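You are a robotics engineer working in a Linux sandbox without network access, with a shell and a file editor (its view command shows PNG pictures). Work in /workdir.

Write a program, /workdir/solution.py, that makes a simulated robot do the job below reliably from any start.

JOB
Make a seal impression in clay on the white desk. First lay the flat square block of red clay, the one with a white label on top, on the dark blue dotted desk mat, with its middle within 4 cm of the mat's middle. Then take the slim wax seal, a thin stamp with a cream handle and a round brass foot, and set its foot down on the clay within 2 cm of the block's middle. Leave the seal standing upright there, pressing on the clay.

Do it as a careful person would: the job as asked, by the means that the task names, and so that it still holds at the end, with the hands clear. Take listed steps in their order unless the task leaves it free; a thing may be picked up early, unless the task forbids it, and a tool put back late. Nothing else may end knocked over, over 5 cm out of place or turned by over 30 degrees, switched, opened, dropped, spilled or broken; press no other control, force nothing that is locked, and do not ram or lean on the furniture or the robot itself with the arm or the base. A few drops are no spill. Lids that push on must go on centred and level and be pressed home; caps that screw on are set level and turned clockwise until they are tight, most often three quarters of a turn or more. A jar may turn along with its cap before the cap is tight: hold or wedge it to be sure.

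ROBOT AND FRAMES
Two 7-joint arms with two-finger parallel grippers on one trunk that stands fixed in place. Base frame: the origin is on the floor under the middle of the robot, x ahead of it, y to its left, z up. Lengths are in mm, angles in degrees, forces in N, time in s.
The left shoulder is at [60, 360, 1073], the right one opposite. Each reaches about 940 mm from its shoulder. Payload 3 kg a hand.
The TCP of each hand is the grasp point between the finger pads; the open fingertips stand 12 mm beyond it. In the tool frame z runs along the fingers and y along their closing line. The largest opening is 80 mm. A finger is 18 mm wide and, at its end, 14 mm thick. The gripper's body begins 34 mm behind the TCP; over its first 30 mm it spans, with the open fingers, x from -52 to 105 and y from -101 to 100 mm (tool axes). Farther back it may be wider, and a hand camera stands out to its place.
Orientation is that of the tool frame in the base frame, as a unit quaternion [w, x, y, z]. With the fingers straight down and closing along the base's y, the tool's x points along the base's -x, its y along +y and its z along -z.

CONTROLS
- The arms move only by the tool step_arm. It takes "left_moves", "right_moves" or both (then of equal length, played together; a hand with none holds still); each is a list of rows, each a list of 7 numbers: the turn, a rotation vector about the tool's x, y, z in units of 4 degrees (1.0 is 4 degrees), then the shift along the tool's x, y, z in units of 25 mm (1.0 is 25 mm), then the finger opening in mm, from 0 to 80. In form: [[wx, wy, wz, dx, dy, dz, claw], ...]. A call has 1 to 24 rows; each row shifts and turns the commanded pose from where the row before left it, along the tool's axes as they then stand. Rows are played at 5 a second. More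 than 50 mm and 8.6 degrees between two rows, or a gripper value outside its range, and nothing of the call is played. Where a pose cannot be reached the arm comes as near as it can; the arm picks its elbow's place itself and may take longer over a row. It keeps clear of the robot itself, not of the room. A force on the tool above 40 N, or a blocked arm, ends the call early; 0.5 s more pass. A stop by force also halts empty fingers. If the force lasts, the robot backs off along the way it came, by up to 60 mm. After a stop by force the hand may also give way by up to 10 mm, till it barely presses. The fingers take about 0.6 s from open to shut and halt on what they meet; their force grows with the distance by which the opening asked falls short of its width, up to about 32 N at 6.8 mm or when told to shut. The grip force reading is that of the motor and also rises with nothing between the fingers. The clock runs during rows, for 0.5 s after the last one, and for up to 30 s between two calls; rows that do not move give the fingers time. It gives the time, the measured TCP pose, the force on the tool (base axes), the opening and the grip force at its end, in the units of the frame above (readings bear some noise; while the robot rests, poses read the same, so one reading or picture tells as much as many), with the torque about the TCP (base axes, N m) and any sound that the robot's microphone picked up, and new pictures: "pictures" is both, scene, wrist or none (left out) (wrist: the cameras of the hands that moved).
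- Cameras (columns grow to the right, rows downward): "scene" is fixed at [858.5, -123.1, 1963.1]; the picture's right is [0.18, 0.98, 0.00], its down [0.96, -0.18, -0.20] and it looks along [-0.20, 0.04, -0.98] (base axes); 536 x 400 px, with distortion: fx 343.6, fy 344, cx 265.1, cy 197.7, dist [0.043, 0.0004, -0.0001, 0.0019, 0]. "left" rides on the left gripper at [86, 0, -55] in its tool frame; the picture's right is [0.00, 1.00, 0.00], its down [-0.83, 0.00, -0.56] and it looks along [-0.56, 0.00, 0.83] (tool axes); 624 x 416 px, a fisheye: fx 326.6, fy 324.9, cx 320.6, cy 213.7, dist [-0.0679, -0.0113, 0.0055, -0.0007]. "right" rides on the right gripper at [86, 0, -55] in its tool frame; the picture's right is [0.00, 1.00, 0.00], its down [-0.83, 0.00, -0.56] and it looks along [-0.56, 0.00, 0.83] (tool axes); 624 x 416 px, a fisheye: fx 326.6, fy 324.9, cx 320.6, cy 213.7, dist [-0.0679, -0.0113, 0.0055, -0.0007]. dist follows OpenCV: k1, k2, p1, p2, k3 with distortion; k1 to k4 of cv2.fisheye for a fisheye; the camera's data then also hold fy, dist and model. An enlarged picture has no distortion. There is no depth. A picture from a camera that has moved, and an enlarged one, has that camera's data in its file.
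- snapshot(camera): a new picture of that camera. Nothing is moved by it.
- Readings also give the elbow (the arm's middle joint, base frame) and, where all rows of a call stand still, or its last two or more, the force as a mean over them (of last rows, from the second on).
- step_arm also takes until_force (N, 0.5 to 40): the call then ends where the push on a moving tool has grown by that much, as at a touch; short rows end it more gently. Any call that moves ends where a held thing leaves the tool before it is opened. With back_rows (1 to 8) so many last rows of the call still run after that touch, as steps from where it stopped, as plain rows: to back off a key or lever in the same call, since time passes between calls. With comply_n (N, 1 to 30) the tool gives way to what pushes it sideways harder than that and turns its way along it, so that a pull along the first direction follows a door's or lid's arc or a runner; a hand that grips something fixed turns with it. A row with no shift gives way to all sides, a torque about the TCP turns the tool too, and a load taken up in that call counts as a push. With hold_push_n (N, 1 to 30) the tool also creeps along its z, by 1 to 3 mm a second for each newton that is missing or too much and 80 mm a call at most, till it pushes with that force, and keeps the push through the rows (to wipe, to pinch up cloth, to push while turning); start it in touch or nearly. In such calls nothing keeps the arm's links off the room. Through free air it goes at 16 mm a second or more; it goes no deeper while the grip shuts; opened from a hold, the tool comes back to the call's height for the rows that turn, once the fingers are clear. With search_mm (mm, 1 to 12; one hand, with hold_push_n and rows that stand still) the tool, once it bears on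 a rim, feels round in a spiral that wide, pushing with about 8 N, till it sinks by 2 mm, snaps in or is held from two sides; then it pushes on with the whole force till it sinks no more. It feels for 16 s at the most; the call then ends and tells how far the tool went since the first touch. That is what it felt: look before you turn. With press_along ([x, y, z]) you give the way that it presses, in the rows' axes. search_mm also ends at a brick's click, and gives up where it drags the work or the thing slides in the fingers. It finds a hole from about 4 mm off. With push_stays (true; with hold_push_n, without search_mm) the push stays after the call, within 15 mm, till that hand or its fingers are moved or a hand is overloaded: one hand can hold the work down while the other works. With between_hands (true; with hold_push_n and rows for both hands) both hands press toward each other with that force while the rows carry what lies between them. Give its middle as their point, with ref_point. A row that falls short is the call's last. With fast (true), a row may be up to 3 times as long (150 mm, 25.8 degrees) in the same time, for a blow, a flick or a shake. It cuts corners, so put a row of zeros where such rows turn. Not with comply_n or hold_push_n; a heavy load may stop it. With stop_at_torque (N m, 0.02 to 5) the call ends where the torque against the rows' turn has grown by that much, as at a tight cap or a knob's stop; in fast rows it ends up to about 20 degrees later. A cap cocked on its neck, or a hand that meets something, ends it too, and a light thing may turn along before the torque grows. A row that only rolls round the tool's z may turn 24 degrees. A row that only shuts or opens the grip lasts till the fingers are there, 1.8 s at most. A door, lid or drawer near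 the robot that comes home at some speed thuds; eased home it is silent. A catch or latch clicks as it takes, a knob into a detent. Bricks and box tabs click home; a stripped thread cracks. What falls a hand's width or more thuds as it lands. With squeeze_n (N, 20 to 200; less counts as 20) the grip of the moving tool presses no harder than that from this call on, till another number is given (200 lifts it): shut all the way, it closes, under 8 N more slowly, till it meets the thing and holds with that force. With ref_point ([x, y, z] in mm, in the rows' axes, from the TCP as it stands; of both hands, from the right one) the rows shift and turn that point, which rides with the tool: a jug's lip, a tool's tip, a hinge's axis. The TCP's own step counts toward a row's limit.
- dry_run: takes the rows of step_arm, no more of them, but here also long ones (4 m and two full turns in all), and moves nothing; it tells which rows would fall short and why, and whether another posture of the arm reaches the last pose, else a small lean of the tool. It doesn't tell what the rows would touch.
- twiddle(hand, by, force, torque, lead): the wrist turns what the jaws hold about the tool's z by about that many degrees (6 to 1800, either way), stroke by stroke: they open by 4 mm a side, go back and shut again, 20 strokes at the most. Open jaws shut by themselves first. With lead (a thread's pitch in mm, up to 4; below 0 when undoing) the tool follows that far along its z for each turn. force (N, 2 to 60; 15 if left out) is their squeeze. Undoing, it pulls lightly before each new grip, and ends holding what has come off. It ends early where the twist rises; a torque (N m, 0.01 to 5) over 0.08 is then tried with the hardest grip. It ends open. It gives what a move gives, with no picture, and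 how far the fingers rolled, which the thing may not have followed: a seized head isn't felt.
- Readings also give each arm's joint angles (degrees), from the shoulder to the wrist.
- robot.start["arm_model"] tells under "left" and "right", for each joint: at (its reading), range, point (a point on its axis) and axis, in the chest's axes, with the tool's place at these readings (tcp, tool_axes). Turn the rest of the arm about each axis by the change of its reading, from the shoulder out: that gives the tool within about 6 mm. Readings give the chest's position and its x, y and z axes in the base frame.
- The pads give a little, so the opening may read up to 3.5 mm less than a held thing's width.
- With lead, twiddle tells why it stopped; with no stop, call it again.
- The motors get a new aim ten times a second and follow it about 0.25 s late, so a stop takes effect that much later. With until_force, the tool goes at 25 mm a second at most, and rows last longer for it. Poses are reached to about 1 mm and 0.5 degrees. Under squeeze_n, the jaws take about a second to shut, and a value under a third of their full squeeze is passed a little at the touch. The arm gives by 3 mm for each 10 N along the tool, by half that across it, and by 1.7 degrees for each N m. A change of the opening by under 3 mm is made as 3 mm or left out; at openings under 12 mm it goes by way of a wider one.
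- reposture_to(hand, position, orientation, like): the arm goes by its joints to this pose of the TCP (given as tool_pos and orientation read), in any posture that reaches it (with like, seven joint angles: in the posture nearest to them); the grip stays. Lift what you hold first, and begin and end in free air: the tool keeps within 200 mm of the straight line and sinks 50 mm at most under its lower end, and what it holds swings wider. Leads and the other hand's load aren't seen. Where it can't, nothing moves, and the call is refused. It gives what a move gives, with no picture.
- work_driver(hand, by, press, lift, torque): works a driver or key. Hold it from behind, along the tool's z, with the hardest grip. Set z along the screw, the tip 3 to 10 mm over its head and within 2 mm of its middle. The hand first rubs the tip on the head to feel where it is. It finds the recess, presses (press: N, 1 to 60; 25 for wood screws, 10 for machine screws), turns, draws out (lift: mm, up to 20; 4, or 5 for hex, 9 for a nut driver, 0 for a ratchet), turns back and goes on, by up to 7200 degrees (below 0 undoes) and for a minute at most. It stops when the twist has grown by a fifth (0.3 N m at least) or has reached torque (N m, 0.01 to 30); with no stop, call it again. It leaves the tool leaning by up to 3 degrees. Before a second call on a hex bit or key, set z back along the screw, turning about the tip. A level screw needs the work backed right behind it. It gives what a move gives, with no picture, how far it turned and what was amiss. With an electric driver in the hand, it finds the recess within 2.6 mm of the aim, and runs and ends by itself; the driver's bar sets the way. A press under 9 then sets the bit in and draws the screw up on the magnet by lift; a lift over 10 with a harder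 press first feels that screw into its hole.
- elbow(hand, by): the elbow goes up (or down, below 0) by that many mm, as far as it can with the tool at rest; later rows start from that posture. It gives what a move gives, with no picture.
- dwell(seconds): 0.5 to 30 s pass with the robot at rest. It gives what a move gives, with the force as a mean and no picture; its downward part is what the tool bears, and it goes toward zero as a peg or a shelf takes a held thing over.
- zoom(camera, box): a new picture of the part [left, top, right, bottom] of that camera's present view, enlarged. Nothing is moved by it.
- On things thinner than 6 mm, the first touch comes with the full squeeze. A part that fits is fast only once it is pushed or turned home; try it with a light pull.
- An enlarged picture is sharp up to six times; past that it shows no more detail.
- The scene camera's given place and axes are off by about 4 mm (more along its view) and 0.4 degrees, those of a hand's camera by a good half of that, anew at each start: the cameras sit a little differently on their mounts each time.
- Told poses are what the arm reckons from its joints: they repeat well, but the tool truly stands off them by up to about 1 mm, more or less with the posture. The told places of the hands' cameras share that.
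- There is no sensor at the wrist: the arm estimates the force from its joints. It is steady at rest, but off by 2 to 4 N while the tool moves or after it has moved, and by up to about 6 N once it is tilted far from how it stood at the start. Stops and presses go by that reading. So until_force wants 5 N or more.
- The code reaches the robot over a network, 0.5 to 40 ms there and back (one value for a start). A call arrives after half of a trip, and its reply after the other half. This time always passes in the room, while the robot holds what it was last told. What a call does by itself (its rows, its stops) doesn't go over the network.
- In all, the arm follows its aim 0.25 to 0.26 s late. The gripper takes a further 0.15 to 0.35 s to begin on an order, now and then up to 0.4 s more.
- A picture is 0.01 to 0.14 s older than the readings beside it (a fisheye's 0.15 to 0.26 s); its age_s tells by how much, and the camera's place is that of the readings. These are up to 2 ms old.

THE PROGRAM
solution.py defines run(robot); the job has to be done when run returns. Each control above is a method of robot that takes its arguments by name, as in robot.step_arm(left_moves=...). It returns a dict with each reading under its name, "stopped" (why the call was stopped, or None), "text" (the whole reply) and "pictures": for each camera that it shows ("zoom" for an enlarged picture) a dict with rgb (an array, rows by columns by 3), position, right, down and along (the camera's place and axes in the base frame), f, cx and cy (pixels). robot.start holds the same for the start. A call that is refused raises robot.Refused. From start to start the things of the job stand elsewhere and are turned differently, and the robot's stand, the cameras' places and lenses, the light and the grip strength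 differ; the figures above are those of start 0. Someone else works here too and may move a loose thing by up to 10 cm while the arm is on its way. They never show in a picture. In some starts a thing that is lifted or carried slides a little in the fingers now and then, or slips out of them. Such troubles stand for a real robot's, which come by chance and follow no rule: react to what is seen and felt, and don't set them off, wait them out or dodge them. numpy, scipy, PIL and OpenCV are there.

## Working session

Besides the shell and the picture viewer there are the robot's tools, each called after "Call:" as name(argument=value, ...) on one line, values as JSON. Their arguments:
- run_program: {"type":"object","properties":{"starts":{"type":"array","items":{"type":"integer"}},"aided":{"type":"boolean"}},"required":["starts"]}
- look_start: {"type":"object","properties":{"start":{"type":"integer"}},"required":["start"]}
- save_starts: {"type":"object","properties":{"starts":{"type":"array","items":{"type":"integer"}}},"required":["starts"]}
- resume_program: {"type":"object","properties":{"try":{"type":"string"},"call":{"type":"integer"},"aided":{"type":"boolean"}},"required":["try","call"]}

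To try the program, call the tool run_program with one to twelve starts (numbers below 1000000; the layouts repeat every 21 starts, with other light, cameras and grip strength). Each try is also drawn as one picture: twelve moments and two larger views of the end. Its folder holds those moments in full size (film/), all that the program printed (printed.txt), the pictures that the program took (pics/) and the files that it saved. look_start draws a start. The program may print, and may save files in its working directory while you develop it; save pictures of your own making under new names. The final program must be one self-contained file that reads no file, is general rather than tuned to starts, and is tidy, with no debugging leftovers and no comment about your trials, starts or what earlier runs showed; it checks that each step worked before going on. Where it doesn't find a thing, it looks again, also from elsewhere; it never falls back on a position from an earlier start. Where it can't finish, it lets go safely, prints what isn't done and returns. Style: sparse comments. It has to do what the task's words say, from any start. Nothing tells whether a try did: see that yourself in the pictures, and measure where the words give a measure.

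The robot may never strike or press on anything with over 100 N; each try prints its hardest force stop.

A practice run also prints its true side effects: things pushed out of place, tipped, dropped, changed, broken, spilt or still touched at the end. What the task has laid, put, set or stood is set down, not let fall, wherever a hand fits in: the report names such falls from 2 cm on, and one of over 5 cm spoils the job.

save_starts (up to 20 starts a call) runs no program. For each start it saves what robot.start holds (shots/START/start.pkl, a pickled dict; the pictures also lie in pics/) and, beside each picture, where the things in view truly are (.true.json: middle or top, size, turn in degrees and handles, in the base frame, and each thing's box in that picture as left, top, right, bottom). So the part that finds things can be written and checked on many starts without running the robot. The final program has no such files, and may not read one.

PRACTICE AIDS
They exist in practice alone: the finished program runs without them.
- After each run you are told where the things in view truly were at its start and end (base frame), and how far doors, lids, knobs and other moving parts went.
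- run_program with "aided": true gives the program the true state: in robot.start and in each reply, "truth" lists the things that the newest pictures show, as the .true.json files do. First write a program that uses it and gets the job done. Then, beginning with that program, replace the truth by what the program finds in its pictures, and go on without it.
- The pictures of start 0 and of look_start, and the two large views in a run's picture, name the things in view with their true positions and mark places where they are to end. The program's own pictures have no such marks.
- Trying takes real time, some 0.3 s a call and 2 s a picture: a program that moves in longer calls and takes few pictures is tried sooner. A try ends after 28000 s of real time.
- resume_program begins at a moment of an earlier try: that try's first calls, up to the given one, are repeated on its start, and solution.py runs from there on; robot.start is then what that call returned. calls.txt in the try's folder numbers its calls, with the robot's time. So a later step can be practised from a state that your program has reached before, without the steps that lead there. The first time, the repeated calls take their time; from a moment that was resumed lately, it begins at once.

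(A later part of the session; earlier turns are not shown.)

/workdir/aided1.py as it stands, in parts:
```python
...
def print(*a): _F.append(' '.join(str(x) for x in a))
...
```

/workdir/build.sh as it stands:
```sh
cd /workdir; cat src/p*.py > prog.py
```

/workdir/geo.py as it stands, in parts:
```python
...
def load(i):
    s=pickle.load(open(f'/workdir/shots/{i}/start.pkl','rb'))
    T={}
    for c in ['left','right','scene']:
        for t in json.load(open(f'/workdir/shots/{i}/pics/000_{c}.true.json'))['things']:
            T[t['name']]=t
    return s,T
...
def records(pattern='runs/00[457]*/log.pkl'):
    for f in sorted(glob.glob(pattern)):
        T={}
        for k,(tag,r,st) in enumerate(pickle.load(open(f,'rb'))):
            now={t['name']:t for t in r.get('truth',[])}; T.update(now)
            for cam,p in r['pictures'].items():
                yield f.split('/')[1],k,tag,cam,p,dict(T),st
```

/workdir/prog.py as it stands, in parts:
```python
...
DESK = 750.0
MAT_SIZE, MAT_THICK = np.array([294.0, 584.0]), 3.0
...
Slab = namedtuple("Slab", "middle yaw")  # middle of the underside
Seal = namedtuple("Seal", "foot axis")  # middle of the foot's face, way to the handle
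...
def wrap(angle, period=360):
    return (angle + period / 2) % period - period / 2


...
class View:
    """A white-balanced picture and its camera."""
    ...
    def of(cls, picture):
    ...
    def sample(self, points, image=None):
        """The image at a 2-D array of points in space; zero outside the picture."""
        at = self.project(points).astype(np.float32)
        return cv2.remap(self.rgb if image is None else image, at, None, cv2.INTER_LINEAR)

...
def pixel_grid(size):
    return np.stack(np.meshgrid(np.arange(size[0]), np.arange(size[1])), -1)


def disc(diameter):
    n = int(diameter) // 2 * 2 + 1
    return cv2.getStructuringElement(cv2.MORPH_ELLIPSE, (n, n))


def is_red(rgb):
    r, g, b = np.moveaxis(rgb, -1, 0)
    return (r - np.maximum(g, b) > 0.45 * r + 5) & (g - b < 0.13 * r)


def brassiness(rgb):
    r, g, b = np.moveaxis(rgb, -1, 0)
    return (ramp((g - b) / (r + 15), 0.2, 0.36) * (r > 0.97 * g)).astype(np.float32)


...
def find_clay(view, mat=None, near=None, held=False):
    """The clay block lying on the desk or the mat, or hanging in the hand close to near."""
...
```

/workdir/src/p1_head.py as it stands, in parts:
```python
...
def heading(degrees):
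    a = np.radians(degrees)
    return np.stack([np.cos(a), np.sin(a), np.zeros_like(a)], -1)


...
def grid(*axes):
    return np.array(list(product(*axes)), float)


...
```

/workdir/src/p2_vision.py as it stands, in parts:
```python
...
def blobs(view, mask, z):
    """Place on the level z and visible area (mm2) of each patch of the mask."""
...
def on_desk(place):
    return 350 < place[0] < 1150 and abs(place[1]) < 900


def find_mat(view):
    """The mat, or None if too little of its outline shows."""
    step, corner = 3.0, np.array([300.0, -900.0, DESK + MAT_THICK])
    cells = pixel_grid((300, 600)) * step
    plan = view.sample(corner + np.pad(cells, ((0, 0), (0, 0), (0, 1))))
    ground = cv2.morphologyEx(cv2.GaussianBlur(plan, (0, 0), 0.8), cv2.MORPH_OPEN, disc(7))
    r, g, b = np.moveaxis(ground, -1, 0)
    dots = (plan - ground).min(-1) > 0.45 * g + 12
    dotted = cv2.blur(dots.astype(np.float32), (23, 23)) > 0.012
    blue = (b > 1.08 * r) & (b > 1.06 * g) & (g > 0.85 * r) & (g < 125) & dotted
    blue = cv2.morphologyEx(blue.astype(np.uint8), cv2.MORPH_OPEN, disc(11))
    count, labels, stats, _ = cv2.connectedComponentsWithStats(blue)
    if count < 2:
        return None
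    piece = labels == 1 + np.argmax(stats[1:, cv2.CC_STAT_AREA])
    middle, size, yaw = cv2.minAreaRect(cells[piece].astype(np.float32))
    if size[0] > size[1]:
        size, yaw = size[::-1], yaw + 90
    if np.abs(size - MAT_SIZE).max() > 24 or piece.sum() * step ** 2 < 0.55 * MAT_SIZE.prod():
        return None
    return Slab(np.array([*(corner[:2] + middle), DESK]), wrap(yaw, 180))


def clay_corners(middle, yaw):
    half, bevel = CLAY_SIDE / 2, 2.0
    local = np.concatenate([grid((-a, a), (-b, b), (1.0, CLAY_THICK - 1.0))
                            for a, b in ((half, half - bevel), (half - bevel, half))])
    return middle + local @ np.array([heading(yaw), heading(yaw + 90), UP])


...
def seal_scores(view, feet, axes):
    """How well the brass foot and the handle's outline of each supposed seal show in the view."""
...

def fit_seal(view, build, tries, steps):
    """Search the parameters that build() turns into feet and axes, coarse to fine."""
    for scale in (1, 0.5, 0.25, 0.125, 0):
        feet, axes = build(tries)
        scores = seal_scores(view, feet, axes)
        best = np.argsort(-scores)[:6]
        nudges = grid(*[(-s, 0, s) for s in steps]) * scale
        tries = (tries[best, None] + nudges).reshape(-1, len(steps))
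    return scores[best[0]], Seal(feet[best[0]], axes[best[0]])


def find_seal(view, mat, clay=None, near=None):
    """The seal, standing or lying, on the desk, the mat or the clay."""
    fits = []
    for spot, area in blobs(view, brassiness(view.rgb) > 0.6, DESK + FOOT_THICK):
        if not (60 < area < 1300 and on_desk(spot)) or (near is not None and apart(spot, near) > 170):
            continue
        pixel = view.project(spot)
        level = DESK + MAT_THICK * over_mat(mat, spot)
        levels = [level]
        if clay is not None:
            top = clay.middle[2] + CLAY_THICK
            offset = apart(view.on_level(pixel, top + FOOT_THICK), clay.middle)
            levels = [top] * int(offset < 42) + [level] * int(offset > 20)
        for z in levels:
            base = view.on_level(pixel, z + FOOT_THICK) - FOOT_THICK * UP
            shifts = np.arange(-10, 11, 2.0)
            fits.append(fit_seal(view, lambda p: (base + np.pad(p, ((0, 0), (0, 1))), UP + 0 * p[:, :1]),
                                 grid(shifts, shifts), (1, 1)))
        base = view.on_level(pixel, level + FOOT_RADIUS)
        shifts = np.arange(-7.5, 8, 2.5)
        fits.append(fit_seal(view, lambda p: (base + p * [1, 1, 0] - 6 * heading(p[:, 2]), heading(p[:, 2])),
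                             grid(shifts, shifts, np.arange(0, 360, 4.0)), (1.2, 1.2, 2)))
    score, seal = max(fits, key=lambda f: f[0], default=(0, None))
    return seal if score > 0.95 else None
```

```bash
cd /workdir && cat geo.py && cat t_scene.py && cat aided1.py && cat tile.py
```

```text
import numpy as np, cv2, pickle, json
def project(p,P):
    P=np.asarray(P,float); d=P-np.asarray(p['position'])
    x=d@np.asarray(p['right']); y=d@np.asarray(p['down']); z=d@np.asarray(p['along'])
    k=p.get('dist'); m=p.get('model')
    if m=='fisheye':
        r=np.hypot(x,y); th=np.arctan2(r,z); t2=th*th
        s=th*(1+t2*(k[0]+t2*(k[1]+t2*(k[2]+t2*k[3]))))/np.maximum(r,1e-9)
        a,b=x*s,y*s
    else:
        a,b=x/z,y/z
        if k is not None:
            r2=a*a+b*b; g=1+r2*(k[0]+r2*(k[1]+r2*k[4]))
            a,b=a*g+2*k[2]*a*b+k[3]*(r2+2*a*a), b*g+k[2]*(r2+2*b*b)+2*k[3]*a*b
    return np.stack([p['f']*a+p['cx'],p.get('fy',p['f'])*b+p['cy']],-1)
def ortho(p,x0,x1,y0,y1,z,res):
    xs=np.arange(x1,x0,-res); ys=np.arange(y1,y0,-res)
    X,Y=np.meshgrid(xs,ys,indexing='ij')
    uv=project(p,np.stack([X,Y,np.full_like(X,z)],-1)).astype(np.float32)
    return cv2.remap(p['rgb'],uv[...,0],uv[...,1],cv2.INTER_CUBIC)
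def load(i):
    s=pickle.load(open(f'/workdir/shots/{i}/start.pkl','rb'))
    T={}
    for c in ['left','right','scene']:
        for t in json.load(open(f'/workdir/shots/{i}/pics/000_{c}.true.json'))['things']:
            T[t['name']]=t
    return s,T
import glob
def records(pattern='runs/00[457]*/log.pkl'):
    for f in sorted(glob.glob(pattern)):
        T={}
        for k,(tag,r,st) in enumerate(pickle.load(open(f,'rb'))):
            now={t['name']:t for t in r.get('truth',[])}; T.update(now)
            for cam,p in r['pictures'].items():
                yield f.split('/')[1],k,tag,cam,p,dict(T),st
from geo import load,glob,np
import prog as P, time, os
em=[];ec=[];t=time.time()
for i in sorted(int(os.path.basename(d)) for d in glob.glob('shots/*')):
    s,T=load(i); v=P.View.of(s['pictures']['scene'])
    m=P.find_mat(v); c=P.find_clay(v)
    e=m and P.apart(m.middle,T['dotted desk mat']['centre']); f=c and P.apart(c.middle,T['clay block']['centre']); y=c and P.wrap(c.yaw-T['clay block']['yaw'],90)
    if m is None or c is None or e>15 or f>18 or abs(y)>6: print(i,e,f,y)
    if m: em.append(e)
    if c: ec.append(f)
print(len(em),np.mean(em),np.max(em),len(ec),np.mean(ec),np.max(ec),time.time()-t)
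import numpy as np, pickle
from scipy.spatial.transform import Rotation as Rot
_F=[]
def print(*a): _F.append(' '.join(str(x) for x in a))
def project(p,P):
    d=np.asarray(P,float)-p['position']; z=d@p['along']
    return np.array([p['f']*(d@p['right'])/z+p['cx'],p['f']*(d@p['down'])/z+p['cy']])
def zoom(b,tag,P,half):
    p=b.r.start['pictures']['scene']; u,v=project(p,P); h=half*p['f']/((np.asarray(P)-p['position'])@p['along'])
    try: b.note(tag,b.r.zoom(camera='scene',box=[int(max(u-h*1.34,0)),int(max(v-h,0)),int(min(u+h*1.34,536)),int(min(v+h,400))]))
    except Exception as e: print('zoomfail',e)
UP=np.array([0,0,1.])
SH={'left':np.array([60,360,1073.]),'right':np.array([60,-360,1073.])}
def frame(yaw,lean,roll=0):
    return (Rot.from_euler('ZYX',[yaw,-lean,180+roll],degrees=True)).as_matrix()
def heading(a): return np.array([np.cos(np.radians(a)),np.sin(np.radians(a)),0])
def azim(v): return np.degrees(np.arctan2(v[1],v[0]))
def wrap(a,p=360): return (a+p/2)%p-p/2
def stretch(hand,p,R):
    z=R[:,2]; c=p-207*z; d=SH[hand]-c; d=d-z*(d@z); d/=np.linalg.norm(d)
    j7=np.degrees(np.arctan2(d@R[:,1],d@R[:,0]))*(1 if hand=='left' else -1)
    return np.linalg.norm(c+88*d-SH[hand]), wrap(j7+45)-45
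class Bot:
    def __init__(s,robot):
        s.r=robot; s.last=robot.start; s.claw={'left':80,'right':80}; s.log=[]; s.T={}; s.note('start',robot.start)
        s.yaw={h:180. for h in SH}
    def note(s,tag,r):
        for t in r.get('truth',[]): s.T[t['name']]=t
        if 't' in r: s.last=r
        if r.get('pictures'): s.log.append((tag,r,dict(s.last,pictures=None)))
        now={t['name']:t for t in r.get('truth',[])}
        msg=' '.join(f"{n[:4]}{now[n]['centre']}y{now[n]['yaw']}t{now[n]['tilt']}" for n in('clay block','wax seal','dotted desk mat') if n in now)
        h=getattr(s,'h','right'); l=s.last
        print(tag,l['t'],h,l[h+'_tool_pos'],'F',l[h+'_ft_force'],'w',l[h+'_grip_width'],l[h+'_grasp_force'],'J',l[h+'_joint angles'],r['stopped'],msg,[k for k in r if 'sound' in k and r[k]] and r['text'])
        return r
    def pose(s,h):
        q=s.last[h+'_orientation']; R=Rot.from_quat([*q[1:],q[0]]).as_matrix()
        y,p,r=Rot.from_matrix(R).as_euler('ZYX',degrees=True)
        s.yaw[h]+=wrap(y-s.yaw[h])
        return np.array([*s.last[h+'_tool_pos'],s.yaw[h],-p,wrap(r-180)])
    def rows(s,h,way,step=40,turn=7.5):
        a=s.pose(h); out=[]
        for b in way:
            b=np.array(b,float)
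            n=max(1,int(np.ceil(max(np.linalg.norm(b[:3]-a[:3])/step,np.linalg.norm(b[3:]-a[3:])/turn))))
            for k in range(n):
                p,q=a+(b-a)*k/n,a+(b-a)*(k+1)/n
                R=frame(*p[3:])
                out.append([*(Rot.from_matrix(R.T@frame(*q[3:])).as_rotvec(degrees=True)/4),*(R.T@(q[:3]-p[:3])/25),s.claw[h]])
            a=b
        return [[float(x) for x in r] for r in out]
    def go(s,tag,h,way,step=40,turn=7.5,**kw):
        s.h=h
        rows=s.rows(h,way,step,turn); pics=kw.pop('pictures','none')
        for k in range(0,len(rows),24):
            r=s.note(tag,s.r.step_arm(**{h+'_moves':rows[k:k+24]},pictures=pics if k+24>=len(rows) else 'none',**kw)); s.pose(h)
            if r['stopped']: break
        return r
    def grip(s,tag,h,w,**kw):
        s.h=h; s.claw[h]=w
        return s.note(tag,s.r.step_arm(**{h+'_moves':[[0,0,0,0,0,0,w]]*2},**kw))
    def snap(s,tag,cam): return s.note(tag,s.r.snapshot(camera=cam))
def plan_clay(c,yaw):
    best=None; rad=azim(c-SH['right'])
    for k in range(4):
      for mis in (0,5,-5,10,-10,15,-15,20,-20):
        for lean in range(10,44,3):
          for off in (0,5,10,13):
            psi=rad+225+wrap(yaw+90*k+mis-rad-225)
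            p=c-heading(psi)*off; p[2]=750+3+12*np.cos(np.radians(lean))+9*np.sin(np.radians(lean))
            d,j=stretch('right',p,frame(psi,lean))
            if d>712 or j<-203 or j>113 or abs(wrap(psi-rad))>70: continue
            cost=abs(mis)+abs(lean-22)*.4+off*.5+abs(wrap(psi-rad))*.05
            if best is None or cost<best[0]: best=(cost,np.array([*p,psi,lean,0]),mis,off,d,j)
    print('plan',best and [np.round(x,1).tolist() for x in best]); return best[1]
def run(robot):
    b=Bot(robot)
    try: job(b)
    finally:
        pickle.dump(b.log,open('log.pkl','wb')); open('log.txt','w').write('\n'.join(_F))
def job(b):
    def get(n): return np.array(b.T[n]['centre']),b.T[n]['yaw']
    def up(g,dz,back=0): return g+np.array([*(-heading(g[3])*back)[:2],dz,0,0,0])
    R,L='right','left'
    zoom(b,'zseal',get('wax seal')[0],90); zoom(b,'zleft',get('dotted desk mat')[0]+[100,380,0],300)
    for attempt in range(3):
        c,y=get('clay block'); g=plan_clay(c,y)
        if attempt==0: b.go('flip',R,[[520,-340,1000,300,0,0],[620,g[1],930,g[3],g[4],0]])
        for k in range(3):
            b.go('look',R,[g+[-60,0,100,0,0,0]],pictures='wrist')
            c2,y=get('clay block'); g=plan_clay(c2,y)
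            b.go('pre',R,[up(g,35,10)],pictures='wrist')
            c,y=get('clay block')
            if np.linalg.norm(c-c2)<3: break
        b.go('down',R,[g],until_force=8,pictures='wrist')
        b.grip('shut',R,0,squeeze_n=25,pictures='wrist')
        b.go('lift',R,[up(g,42)+[-15,0,0,0,0,0]],step=15,pictures='wrist')
        if b.last['right_grip_width']<40: b.grip('open',R,80); continue
        m,_=get('dotted desk mat'); c,y=get('clay block'); p=b.pose(R)
        q=p.copy(); q[:2]+=m[:2]-c[:2]
        b.go('carry',R,[(p+q)/2],step=25,pictures='wrist')
        b.go('carry',R,[q],step=25,pictures='wrist')
        if b.last['right_grip_width']<40: b.grip('open',R,80); continue
        b.go('set',R,[up(q,-46)],until_force=6,pictures='wrist')
        b.grip('open',R,80,pictures='wrist')
        b.go('away',R,[up(b.pose(R),90,40)],pictures='wrist')
        break
    p=b.pose(R); b.go('park',R,[[480,-400,960,p[3],0,0]],pictures='scene')
    for attempt in range(3):
        for k in range(3):
            c,_=get('wax seal'); rad=azim(c-SH[L]); g=np.array([c[0],c[1],814,180+rad,-15,0])
            b.go('slook',L,[up(g,90,-40)],pictures='wrist')
            c2,_=get('wax seal'); g[:2]=c2[:2]
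            b.go('spre',L,[up(g,40,-10)],pictures='wrist')
            c,_=get('wax seal')
            if np.linalg.norm(c-c2)<3: break
        if b.T['wax seal']['tilt']>20: return
        b.go('sdown',L,[g],until_force=8,pictures='wrist')
        b.grip('sshut',L,0,squeeze_n=25,pictures='wrist')
        b.go('slift',L,[up(g,35)],step=15,pictures='wrist')
        if b.last['left_grip_width']<8: b.grip('open',L,80); continue
        m,_=get('clay block'); p=b.pose(L); q=p.copy(); q[:2]=m[:2]; q[3]=180+azim(m-SH[L])
        b.go('scarry',L,[(p+q)/2],step=25,pictures='wrist')
        b.go('scarry',L,[q],step=25,pictures='wrist')
        if b.last['left_grip_width']<8: b.grip('open',L,80); continue
        b.go('sset',L,[up(q,-25)],until_force=8,pictures='wrist')
        b.grip('sopen',L,80,pictures='wrist')
        b.go('saway',L,[up(b.pose(L),80,-20)],pictures='wrist')
        break
    p=b.pose(L); b.go('park',L,[[480,300,980,p[3],0,0]],pictures='scene'); zoom(b,'zend',get('clay block')[0],90)
import sys,cv2,numpy as np
out=sys.argv[1]; n=int(sys.argv[2]); W=int(sys.argv[3]); fs=sys.argv[4:]
ims=[]
for f in fs:
    im=cv2.imread(f); s=W/im.shape[1]; im=cv2.resize(im,(W,int(im.shape[0]*s)),interpolation=cv2.INTER_AREA if s<1 else cv2.INTER_CUBIC)
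    cv2.putText(im,'/'.join(f.split('/')[-3::2])[-34:],(3,14),0,0.45,(0,255,255),1); ims.append(im)
rows=[]
for k in range(0,len(ims),n):
    r=ims[k:k+n]; H=max(i.shape[0] for i in r)
    r=[np.pad(i,((0,H-i.shape[0]),(0,0),(0,0))) for i in r]
    while len(r)<n: r.append(r[0]*0)
    rows.append(np.hstack(r))
cv2.imwrite(out,np.vstack(rows))
```

View /workdir/start0/pics/000_scene.png

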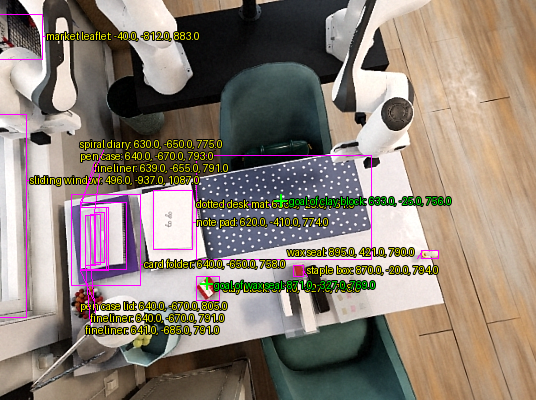

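```bash
cd /workdir && cat > t_mat.py <<'E'
from geo import load,glob,np,cv2
import prog as P
ims=[]
for i in range(0,40,2):
    s,T=load(i); v=P.View.of(s['pictures']['scene'])
    step, corner = 3.0, np.array([400.0, -550.0, 753])
    cells = P.pixel_grid((160, 330)) * step
    plan = v.sample(corner + np.pad(cells, ((0, 0), (0, 0), (0, 1))))
    im=np.clip(plan*1.2,0,255).astype(np.uint8)[...,::-1].copy()
    cv2.putText(im,str(i),(3,14),0,0.45,(0,255,255),1); ims.append(im)
cv2.imwrite('view/m.png',np.vstack([np.hstack(ims[:10]),np.hstack(ims[10:])]))
E
python t_mat.py
```

```text
(no output)
```

View /workdir/view/m.png

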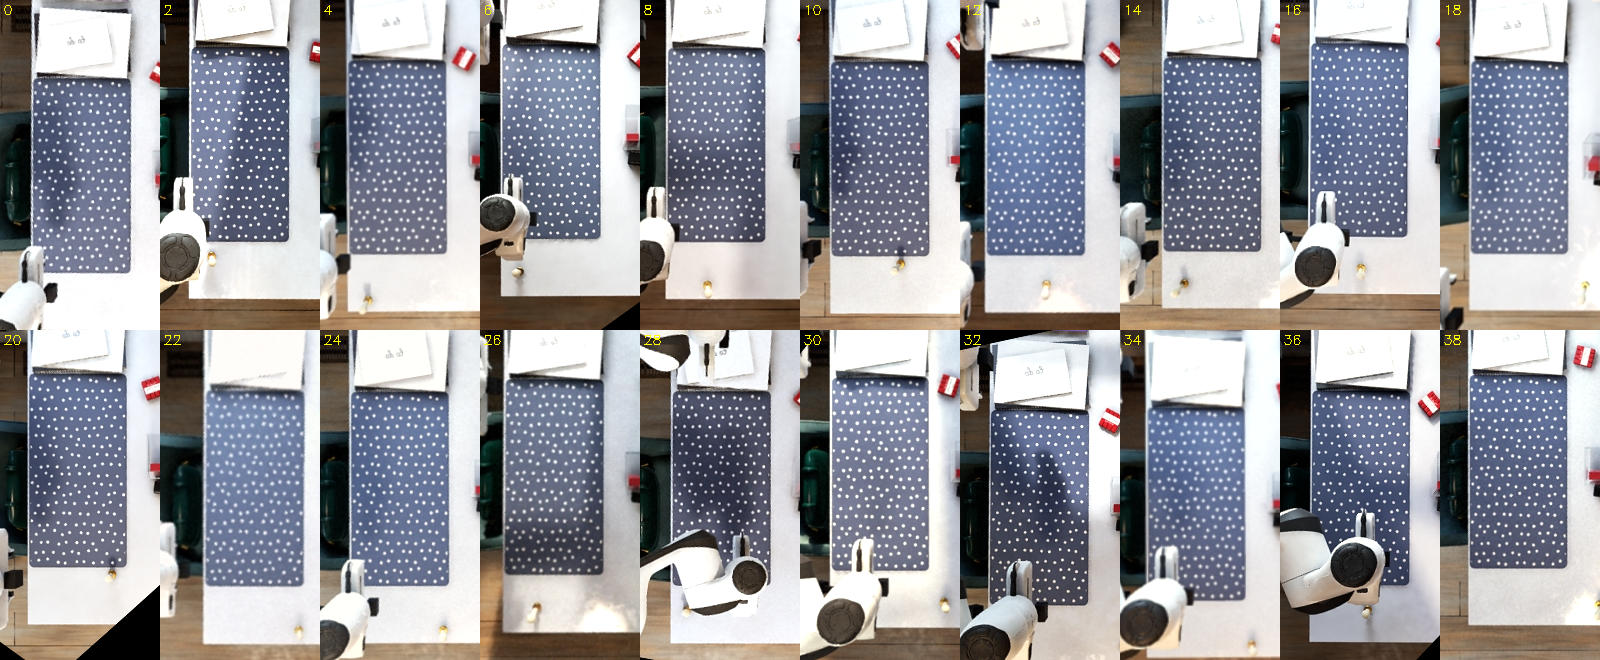

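```bash
cd /workdir && cat > t_mat.py <<'E'
from geo import load,glob,np,cv2
import prog as P
ims=[]
for i in range(0,40,2):
    s,T=load(i); v=P.View.of(s['pictures']['scene'])
    step, corner = 3.0, np.array([400.0, -550.0, 753])
    cells = P.pixel_grid((160, 330)) * step
    plan = v.sample(corner + np.pad(cells, ((0, 0), (0, 0), (0, 1))))
    ground = cv2.morphologyEx(cv2.GaussianBlur(plan, (0, 0), 0.8), cv2.MORPH_OPEN, P.disc(7))
    r, g, b = np.moveaxis(ground, -1, 0)
    dots = (plan - ground).min(-1) > 0.3 * g + 10
    dotted = cv2.blur(dots.astype(np.float32), (23, 23)) > 0.012
    blue = (b > 1.08 * r) & (b > 1.06 * g) & (g > 0.85 * r) & (g < 135)
    im=(np.stack([blue,dots,dotted*0.5],-1)*255).astype(np.uint8)
    c=T['dotted desk mat']['centre']; u,w=int((c[0]-400)/3),int((c[1]+550)/3)
    print(i,np.percentile(ground[w-80:w+40,u-40:u+40].reshape(-1,3),[2,50,98],axis=0).round().tolist())
    cv2.putText(im,str(i),(3,14),0,0.45,(0,255,255),1); ims.append(im)
cv2.imwrite('view/m.png',np.vstack([np.hstack(ims[:10]),np.hstack(ims[10:])]))
E
python t_mat.py
```

```text
0 [[55.0, 62.0, 84.0], [84.0, 91.0, 115.0], [95.0, 100.0, 124.0]]
2 [[58.0, 66.0, 89.0], [85.0, 93.0, 117.0], [105.0, 114.0, 141.0]]
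4 [[61.0, 70.0, 94.0], [84.0, 91.0, 113.0], [91.0, 96.0, 121.0]]
6 [[70.0, 79.0, 100.0], [98.0, 109.0, 133.0], [111.0, 125.0, 147.0]]
8 [[56.0, 58.0, 73.0], [90.0, 96.0, 117.0], [100.0, 109.0, 132.0]]
10 [[45.0, 51.0, 73.0], [77.0, 83.0, 105.0], [83.0, 87.0, 115.0]]
12 [[77.0, 92.0, 125.0], [88.0, 105.0, 141.0], [98.0, 117.0, 151.0]]
14 [[55.0, 64.0, 87.0], [73.0, 80.0, 103.0], [80.0, 91.0, 119.0]]
16 [[69.0, 81.0, 110.0], [81.0, 93.0, 125.0], [90.0, 104.0, 138.0]]
18 [[69.0, 82.0, 110.0], [88.0, 100.0, 127.0], [95.0, 106.0, 135.0]]
20 [[53.0, 59.0, 81.0], [84.0, 90.0, 112.0], [87.0, 96.0, 127.0]]
22 [[87.0, 98.0, 124.0], [95.0, 108.0, 136.0], [104.0, 120.0, 149.0]]
24 [[68.0, 81.0, 110.0], [85.0, 97.0, 126.0], [91.0, 104.0, 134.0]]
26 [[57.0, 62.0, 79.0], [88.0, 94.0, 114.0], [95.0, 105.0, 126.0]]
28 [[38.0, 40.0, 55.0], [47.0, 50.0, 66.0], [73.0, 75.0, 91.0]]
30 [[90.0, 94.0, 113.0], [101.0, 106.0, 128.0], [114.0, 123.0, 147.0]]
32 [[34.0, 39.0, 58.0], [52.0, 55.0, 70.0], [93.0, 103.0, 134.0]]
34 [[64.0, 75.0, 101.0], [81.0, 92.0, 123.0], [95.0, 110.0, 144.0]]
36 [[45.0, 53.0, 75.0], [59.0, 69.0, 96.0], [88.0, 98.0, 127.0]]
38 [[66.0, 73.0, 95.0], [74.0, 83.0, 110.0], [84.0, 98.0, 130.0]]
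```

View /workdir/view/m.png

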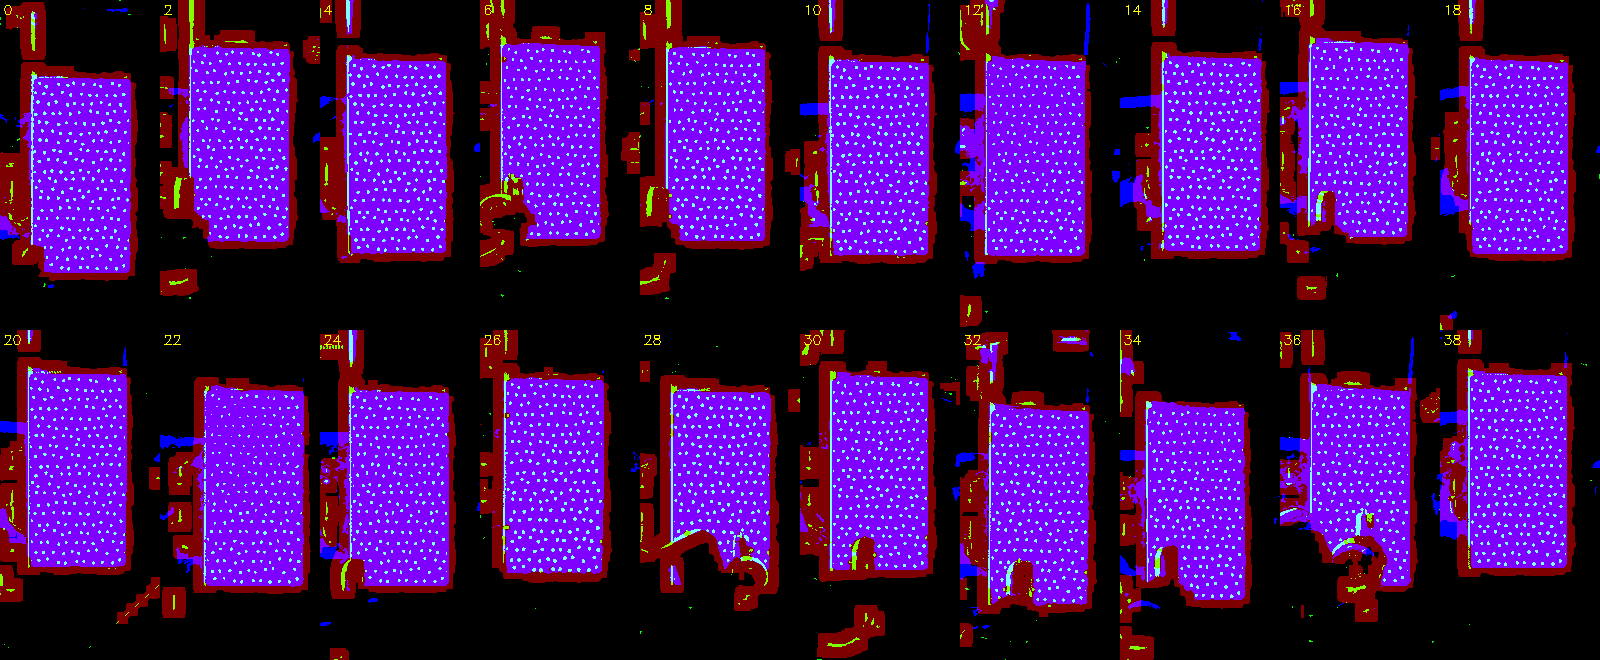

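```bash
cd /workdir && python - <<'E'
s=open('src/p2_vision.py').read()
a=s.index('def find_mat(view):'); b=s.index('def clay_corners')
new='''def climb(score, tries, steps):
    """Best score and parameters, searched from the tries on in ever finer steps."""
    for scale in (1, 0.5, 0.25, 0.125, 0):
        scores = score(tries)
        order = np.argsort(-scores)[:6]
        best = scores[order[0]], tries[order[0]]
        tries = (tries[order, None] + scale * grid(*[(-s, 0, s) for s in steps])).reshape(-1, len(steps))
    return best


def find_mat(view):
    """The mat, or None if too little of its outline shows."""
    ground = cv2.morphologyEx(cv2.GaussianBlur(view.rgb, (0, 0), 0.7), cv2.MORPH_OPEN, disc(7))
    r, g, b = np.moveaxis(ground, -1, 0)
    blue = (b > 1.08 * g) & (b > 1.1 * r) & (b - g > 0.9 * (g - r)) & (g < 145)
    blue = cv2.morphologyEx(blue.astype(np.uint8), cv2.MORPH_OPEN, disc(5))
    patches = [p for p, area in blobs(view, blue, DESK) if area > 0.4 * MAT_SIZE.prod() and on_desk(p)]
    if not patches:
        return None
    blue = cv2.GaussianBlur(blue.astype(np.float32), (0, 0), 1.5)
    run = np.linspace(-0.95, 0.95, 16)
    border = np.concatenate([grid((-1, 1), run), grid((-1, 1), run)[:, ::-1]])

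    def sides(p):
        axes = np.stack([heading(p[:, 2]), heading(p[:, 2] + 90)], 1)
        middles = np.c_[p[:, :2], np.full(len(p), DESK + MAT_THICK)][:, None]
        steps = [np.sign(inset) * view.sample(middles + border * (MAT_SIZE / 2 - inset) @ axes, blue)
                 for inset in (4, 14, -4, -14)]
        return np.sum(steps, 0).reshape(len(p), 4, -1).mean(-1) / 2

    shifts = np.arange(-64, 65, 16.0)
    tries = np.concatenate([grid(p[0] + shifts, p[1] + shifts, np.arange(-90, 90, 3.0)) for p in patches])
    _, best = climb(lambda p: sides(p).sum(1), tries, (8, 8, 1.5))
    shown = sides(best[None])[0]
    if shown.min() < 0.15 or shown.mean() < 0.5:
        return None
    return Slab(np.array([*best[:2], DESK]), best[2])


'''
s=s[:a]+new+s[b:]
a=s.index('def fit_seal('); b=s.index('def find_seal')
new='''def fit_seal(view, build, tries, steps):
    """Search the parameters that build() turns into feet and axes; returns (score, seal)."""
    score, best = climb(lambda p: seal_scores(view, *build(p)), tries, steps)
    feet, axes = build(best[None])
    return score, Seal(feet[0], axes[0])


'''
s=s[:a]+new+s[b:]
open('src/p2_vision.py','w').write(s)
E
sh build.sh; python t_scene.py
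```

```text
5 16.979788035504484 17.349866125235042 -1.8913052027769766
6 23.259779481226307 20.454731076536444 0.006167833911433718
13 None 3.1912108477659262 0.35511019003830313
14 17.377866473279525 11.893486939558377 0.05269643508162147
25 None 7.6531305956125175 1.9120143904025895
26 17.927926812039562 16.45476199530473 -0.9680684103325348
28 None 11.579039387041314 1.6389719651441226
37 8.087067875985356 23.259779481226307 40 7.259782209152439 20.454731076536444 8.774070739746094
```

```bash
cd /workdir && cat > t_clay.py <<'E'
from geo import *
import prog as P, time, collections
res=collections.defaultdict(list)
t=time.time()
for run,k,tag,cam,p,T,st in records():
    if cam!='right' or tag=='start': continue
    c=T['clay block']; m=T['dotted desk mat']; mat=P.Slab(np.array([*m['centre'][:2],750.]),0.)
    v=P.View.of(p); true=np.array(c['centre'])-[0,0,8]
    held=tag in('lift','carry','shut','set')
    f=P.find_clay(v,mat,near=true+[4,-3,2] if held else None,held=held)
    if f is None: print(run,k,tag,'None',true,c['tilt']); continue
    e=f.middle-true; y=P.wrap(f.yaw-c['yaw'],90)
    res[tag].append([*e,y])
    if np.linalg.norm(e)>4 or abs(y)>4: print(run,k,tag,e.round(1),round(y,1),c['tilt'])
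for k,v in res.items(): v=np.array(v); print(k,len(v),v.mean(0).round(1),v.std(0).round(1),np.abs(v).max(0).round(1))
print(time.time()-t)
E
python t_clay.py
```

```text
004_start0 1 look [ 4.6 -0.2  0. ] -0.4 0
004_start0 2 pre [-10.9   8.2   0. ] -0.6 0
004_start0 6 shut [-1.8  0.4 -4.1] -0.2 0
004_start0 7 lift [-1.8  0.1 -5. ] -0.6 0
004_start0 8 carry [-2.3 -0.5 -4.4] -0.7 1
004_start0 9 carry [-1.7 -0.1 -4.1] -0.5 0
004_start1 1 look [3.4 2.4 0. ] 0.1 0
004_start1 4 shut [-0.3  2.4 -3.4] -0.7 0
005_start10 5 look [-5.   1.7  0. ] 0.1 0
005_start10 8 shut [-3.1  3.1 -4.2] 0.3 0
005_start10 9 lift [-2.8  3.4 -5.4] -0.6 0
005_start10 13 shut [-3.   3.2 -4.1] -0.2 0
005_start10 14 lift [-2.9  2.9 -6.4] -0.2 0
005_start10 15 look [-5.9  1.5  0. ] -0.2 0
005_start10 18 shut [-3.   2.9 -4.1] 0.2 0
005_start10 19 lift [-2.6  3.6 -6. ] -0.5 0
005_start11 3 look [7.  0.6 0. ] -0.5 0
005_start11 4 pre [6.  0.2 0. ] -0.8 0
005_start11 6 shut [-1.1  2.  -6. ] -0.5 0
005_start11 7 lift [-0.5  2.4 -6.2] 0.3 0
005_start11 8 carry [-0.7  2.1 -3.7] 0.3 0
005_start12 3 look [6.4 0.6 0. ] 0.7 0
005_start12 4 pre [10.9 30.8  0. ] 0.5 0
005_start12 8 shut [-1.7  2.4 -3.4] 0.3 0
005_start12 9 lift [-2.2  2.1 -4.3] -0.5 0
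005_start12 10 carry [-1.6  2.4 -4.3] -0.2 1
005_start12 11 carry [-1.4  2.8 -5.1] 0.3 0
005_start12 12 set [-1.3  2.9 -4.4] -0.4 0
005_start13 3 look [6.1 1.7 0. ] -0.2 0
005_start13 4 pre [10.7  3.4  0. ] -0.1 0
005_start13 8 shut [-1.7  1.9 -6.2] -0.3 0
005_start13 9 lift [-1.9  1.9 -6.5] -0.7 0
005_start13 10 carry [-0.6  1.8 -5.6] -0.5 0
005_start13 11 carry [-0.9  1.7 -5.7] -0.5 0
005_start13 12 set [-0.4  1.6 -5.9] -0.1 0
005_start2 11 open None [ 633. -124.  753.] 0
005_start3 4 pre [5.  0.3 0. ] -0.5 0
005_start3 6 shut [-0.8 -0.7 -7. ] -0.1 0
005_start3 7 lift [-0.7 -1.  -7.9] -0.7 0
005_start3 8 carry [-0.9 -0.6 -6.2] -0.3 0
005_start3 9 carry [-0.  -0.1 -5.3] -0.3 0
005_start3 10 set [-0.  -0.2 -5.7] -0.2 0
005_start4 9 carry None [ 817. -373.  750.] 0
005_start4 13 shut [-0.5  2.4 -3.7] 0.3 0
005_start4 14 lift None [ 817. -373.  750.] 0
005_start4 18 shut [-0.4  2.6 -3. ] -0.0 0
005_start4 19 lift None [ 817. -373.  750.] 0
005_start6 4 pre [4.5 1.6 0. ] -0.3 0
005_start6 6 shut [ 0.3  3.5 -9.1] -0.4 0
005_start6 7 lift [ 0.5  3.4 -8.9] -0.2 0
005_start6 8 carry [ 0.7  2.3 -8.6] -0.0 0
005_start6 9 carry [ 0.3  1.9 -8. ] -0.4 0
005_start6 10 set [ 0.2  2.  -8.2] -0.5 0
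005_start7 3 look [6.7 0.1 0. ] 0.2 0
005_start7 4 pre [28.4 16.5  0. ] 0.6 0
005_start8 3 look [7.  0.5 0. ] 0.3 0
005_start9 3 look [ 6.3 -0.2  0. ] -0.3 0
005_start9 4 pre [4.7 0.5 0. ] -0.5 0
007_start1 5 survey [2.7 3.7 0. ] -0.2 0
007_start1 8 hover None [ 917. -340.  750.] 0
007_start1 9 again None [ 917. -340.  750.] 0
007_start14 5 survey [3.8 4.  0. ] -0.2 0
007_start17 3 survey [2.6 3.3 0. ] 0.4 0
007_start17 4 survey [ 2.5 -3.9  0. ] 0.6 0
007_start17 5 survey [ 7.  -3.7  0. ] 0.1 0
007_start17 6 survey [ 5.3 -2.3  0. ] 0.3 0
007_start18 3 survey [-1.8  3.7  0. ] -0.4 0
007_start2 2 survey [ 2.3 -3.8  0. ] 0.4 0
007_start2 3 survey [ 1.  -6.3  0. ] -0.2 0
007_start2 4 survey [ 3.3 -3.8  0. ] 1.0 0
007_start2 5 survey [ 4.4 -2.6  0. ] -0.4 0
007_start2 6 survey [ 2.  -4.7  0. ] -0.1 0
007_start2 7 hover [ 1.5 -5.1  0. ] -0.3 0
007_start2 8 hover [-0.1 -4.1  0. ] 0.2 0
007_start2 11 touch [-1.6 -4.5  0. ] 0.2 0
007_start2 12 dragplain [-1.7 -3.7  0. ] -1.3 0
007_start2 13 off [-2.4 -4.3  0. ] -0.4 0
007_start8 2 survey [ 7.2 -1.   0. ] 0.2 0
007_start8 3 survey [ 7.7 -2.5  0. ] -0.3 0
007_start8 4 survey [ 7.4 -3.4  0. ] 0.3 0
007_start8 5 survey [ 8.  -0.2  0. ] 0.5 0
007_start8 6 survey [ 6.8 -1.5  0. ] 0.5 0
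007_start8 7 hover [ 5.5 -1.9  0. ] -0.3 0
007_start8 8 hover [-40.7 -13.5   0. ] 0.6 0
007_start8 9 again [ 4.  -1.4  0. ] 0.5 0
007_start8 10 hover [ 4.1 -3.   0. ] 0.4 0
007_start8 11 touch [ 4.2 -0.8  0. ] 0.4 0
007_start8 12 dragplain [ 4.4 -1.9  0. ] 0.2 0
look 25 [ 1.9  0.7  0.  -0. ] [3.6 1.2 0.  0.3] [7.  2.7 0.  0.7]
pre 24 [ 2.7  3.3  0.  -0.1] [6.8 6.8 0.  0.4] [28.4 30.8  0.   0.9]
down 18 [ 0.2  0.8  0.  -0.2] [1.5 1.4 0.  0.5] [3.1 3.3 0.  1.2]
shut 18 [-1.2  1.9 -3.6 -0.1] [1.1 1.6 2.5 0.4] [3.1 3.6 9.1 1.2]
lift 16 [-1.2  1.7 -4.2 -0.3] [1.  1.8 2.8 0.4] [2.9 3.6 8.9 0.9]
carry 25 [-0.5  1.1 -2.9 -0.2] [0.8 1.5 2.8 0.3] [2.3 3.3 8.6 0.7]
set 12 [-0.2  1.  -2.4 -0.2] [0.8 1.6 3.  0.3] [1.8 2.9 8.2 0.6]
open 11 [ 0.5  0.7  0.  -0.1] [1.5 1.  0.  0.3] [2.5 2.8 0.  0.7]
away 12 [-0.6  0.7  0.  -0.3] [1.5 1.7 0.  0.3] [3.  2.9 0.  0.9]
survey 30 [ 2.7 -0.2  0.   0.3] [2.9 2.9 0.  0.5] [8.  6.3 0.  1.5]
hover 17 [-1.6 -1.6  0.   0.3] [10.   3.6  0.   0.4] [40.7 13.5  0.   0.9]
touch 6 [ 0.3 -0.4  0.   0.4] [2.2 2.  0.  0.2] [4.2 4.5 0.  0.6]
dragplain 5 [ 0.1 -0.2  0.  -0.2] [2.4 2.3 0.  0.6] [4.4 3.7 0.  1.3]
off 6 [-0.3 -0.4  0.  -0.2] [2.1 2.  0.  0.5] [3.1 4.3 0.  0.8]
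again 5 [ 0.3 -0.9  0.   0.5] [2.1 1.4 0.  0.2] [4.  3.5 0.  0.8]
drag 1 [-1.5 -1.2  0.  -0.1] [0. 0. 0. 0.] [1.5 1.2 0.  0.1]
20.21193838119507
```

```bash
cd /workdir && cat > t_show.py <<'E'
import sys
from geo import *
import prog as P
want=[tuple(a.split(':')) for a in sys.argv[1:]]
ims=[]
for run,k,tag,cam,p,T,st in records():
    if (run,str(k)) in want and cam!='scene':
        v=P.View.of(p); im=np.clip(v.rgb,0,255).astype(np.uint8); m=im.copy(); m[P.is_red(v.rgb)]=(0,255,0); m[P.brassiness(v.rgb)>0.6]=(0,0,255)
        ims.append(np.hstack([im,m])[...,::-1])
cv2.imwrite('view/m.png',np.vstack(ims))
E
python t_show.py 005_start2:11 007_start1:8 005_start6:7
```

```text
(no output)
```

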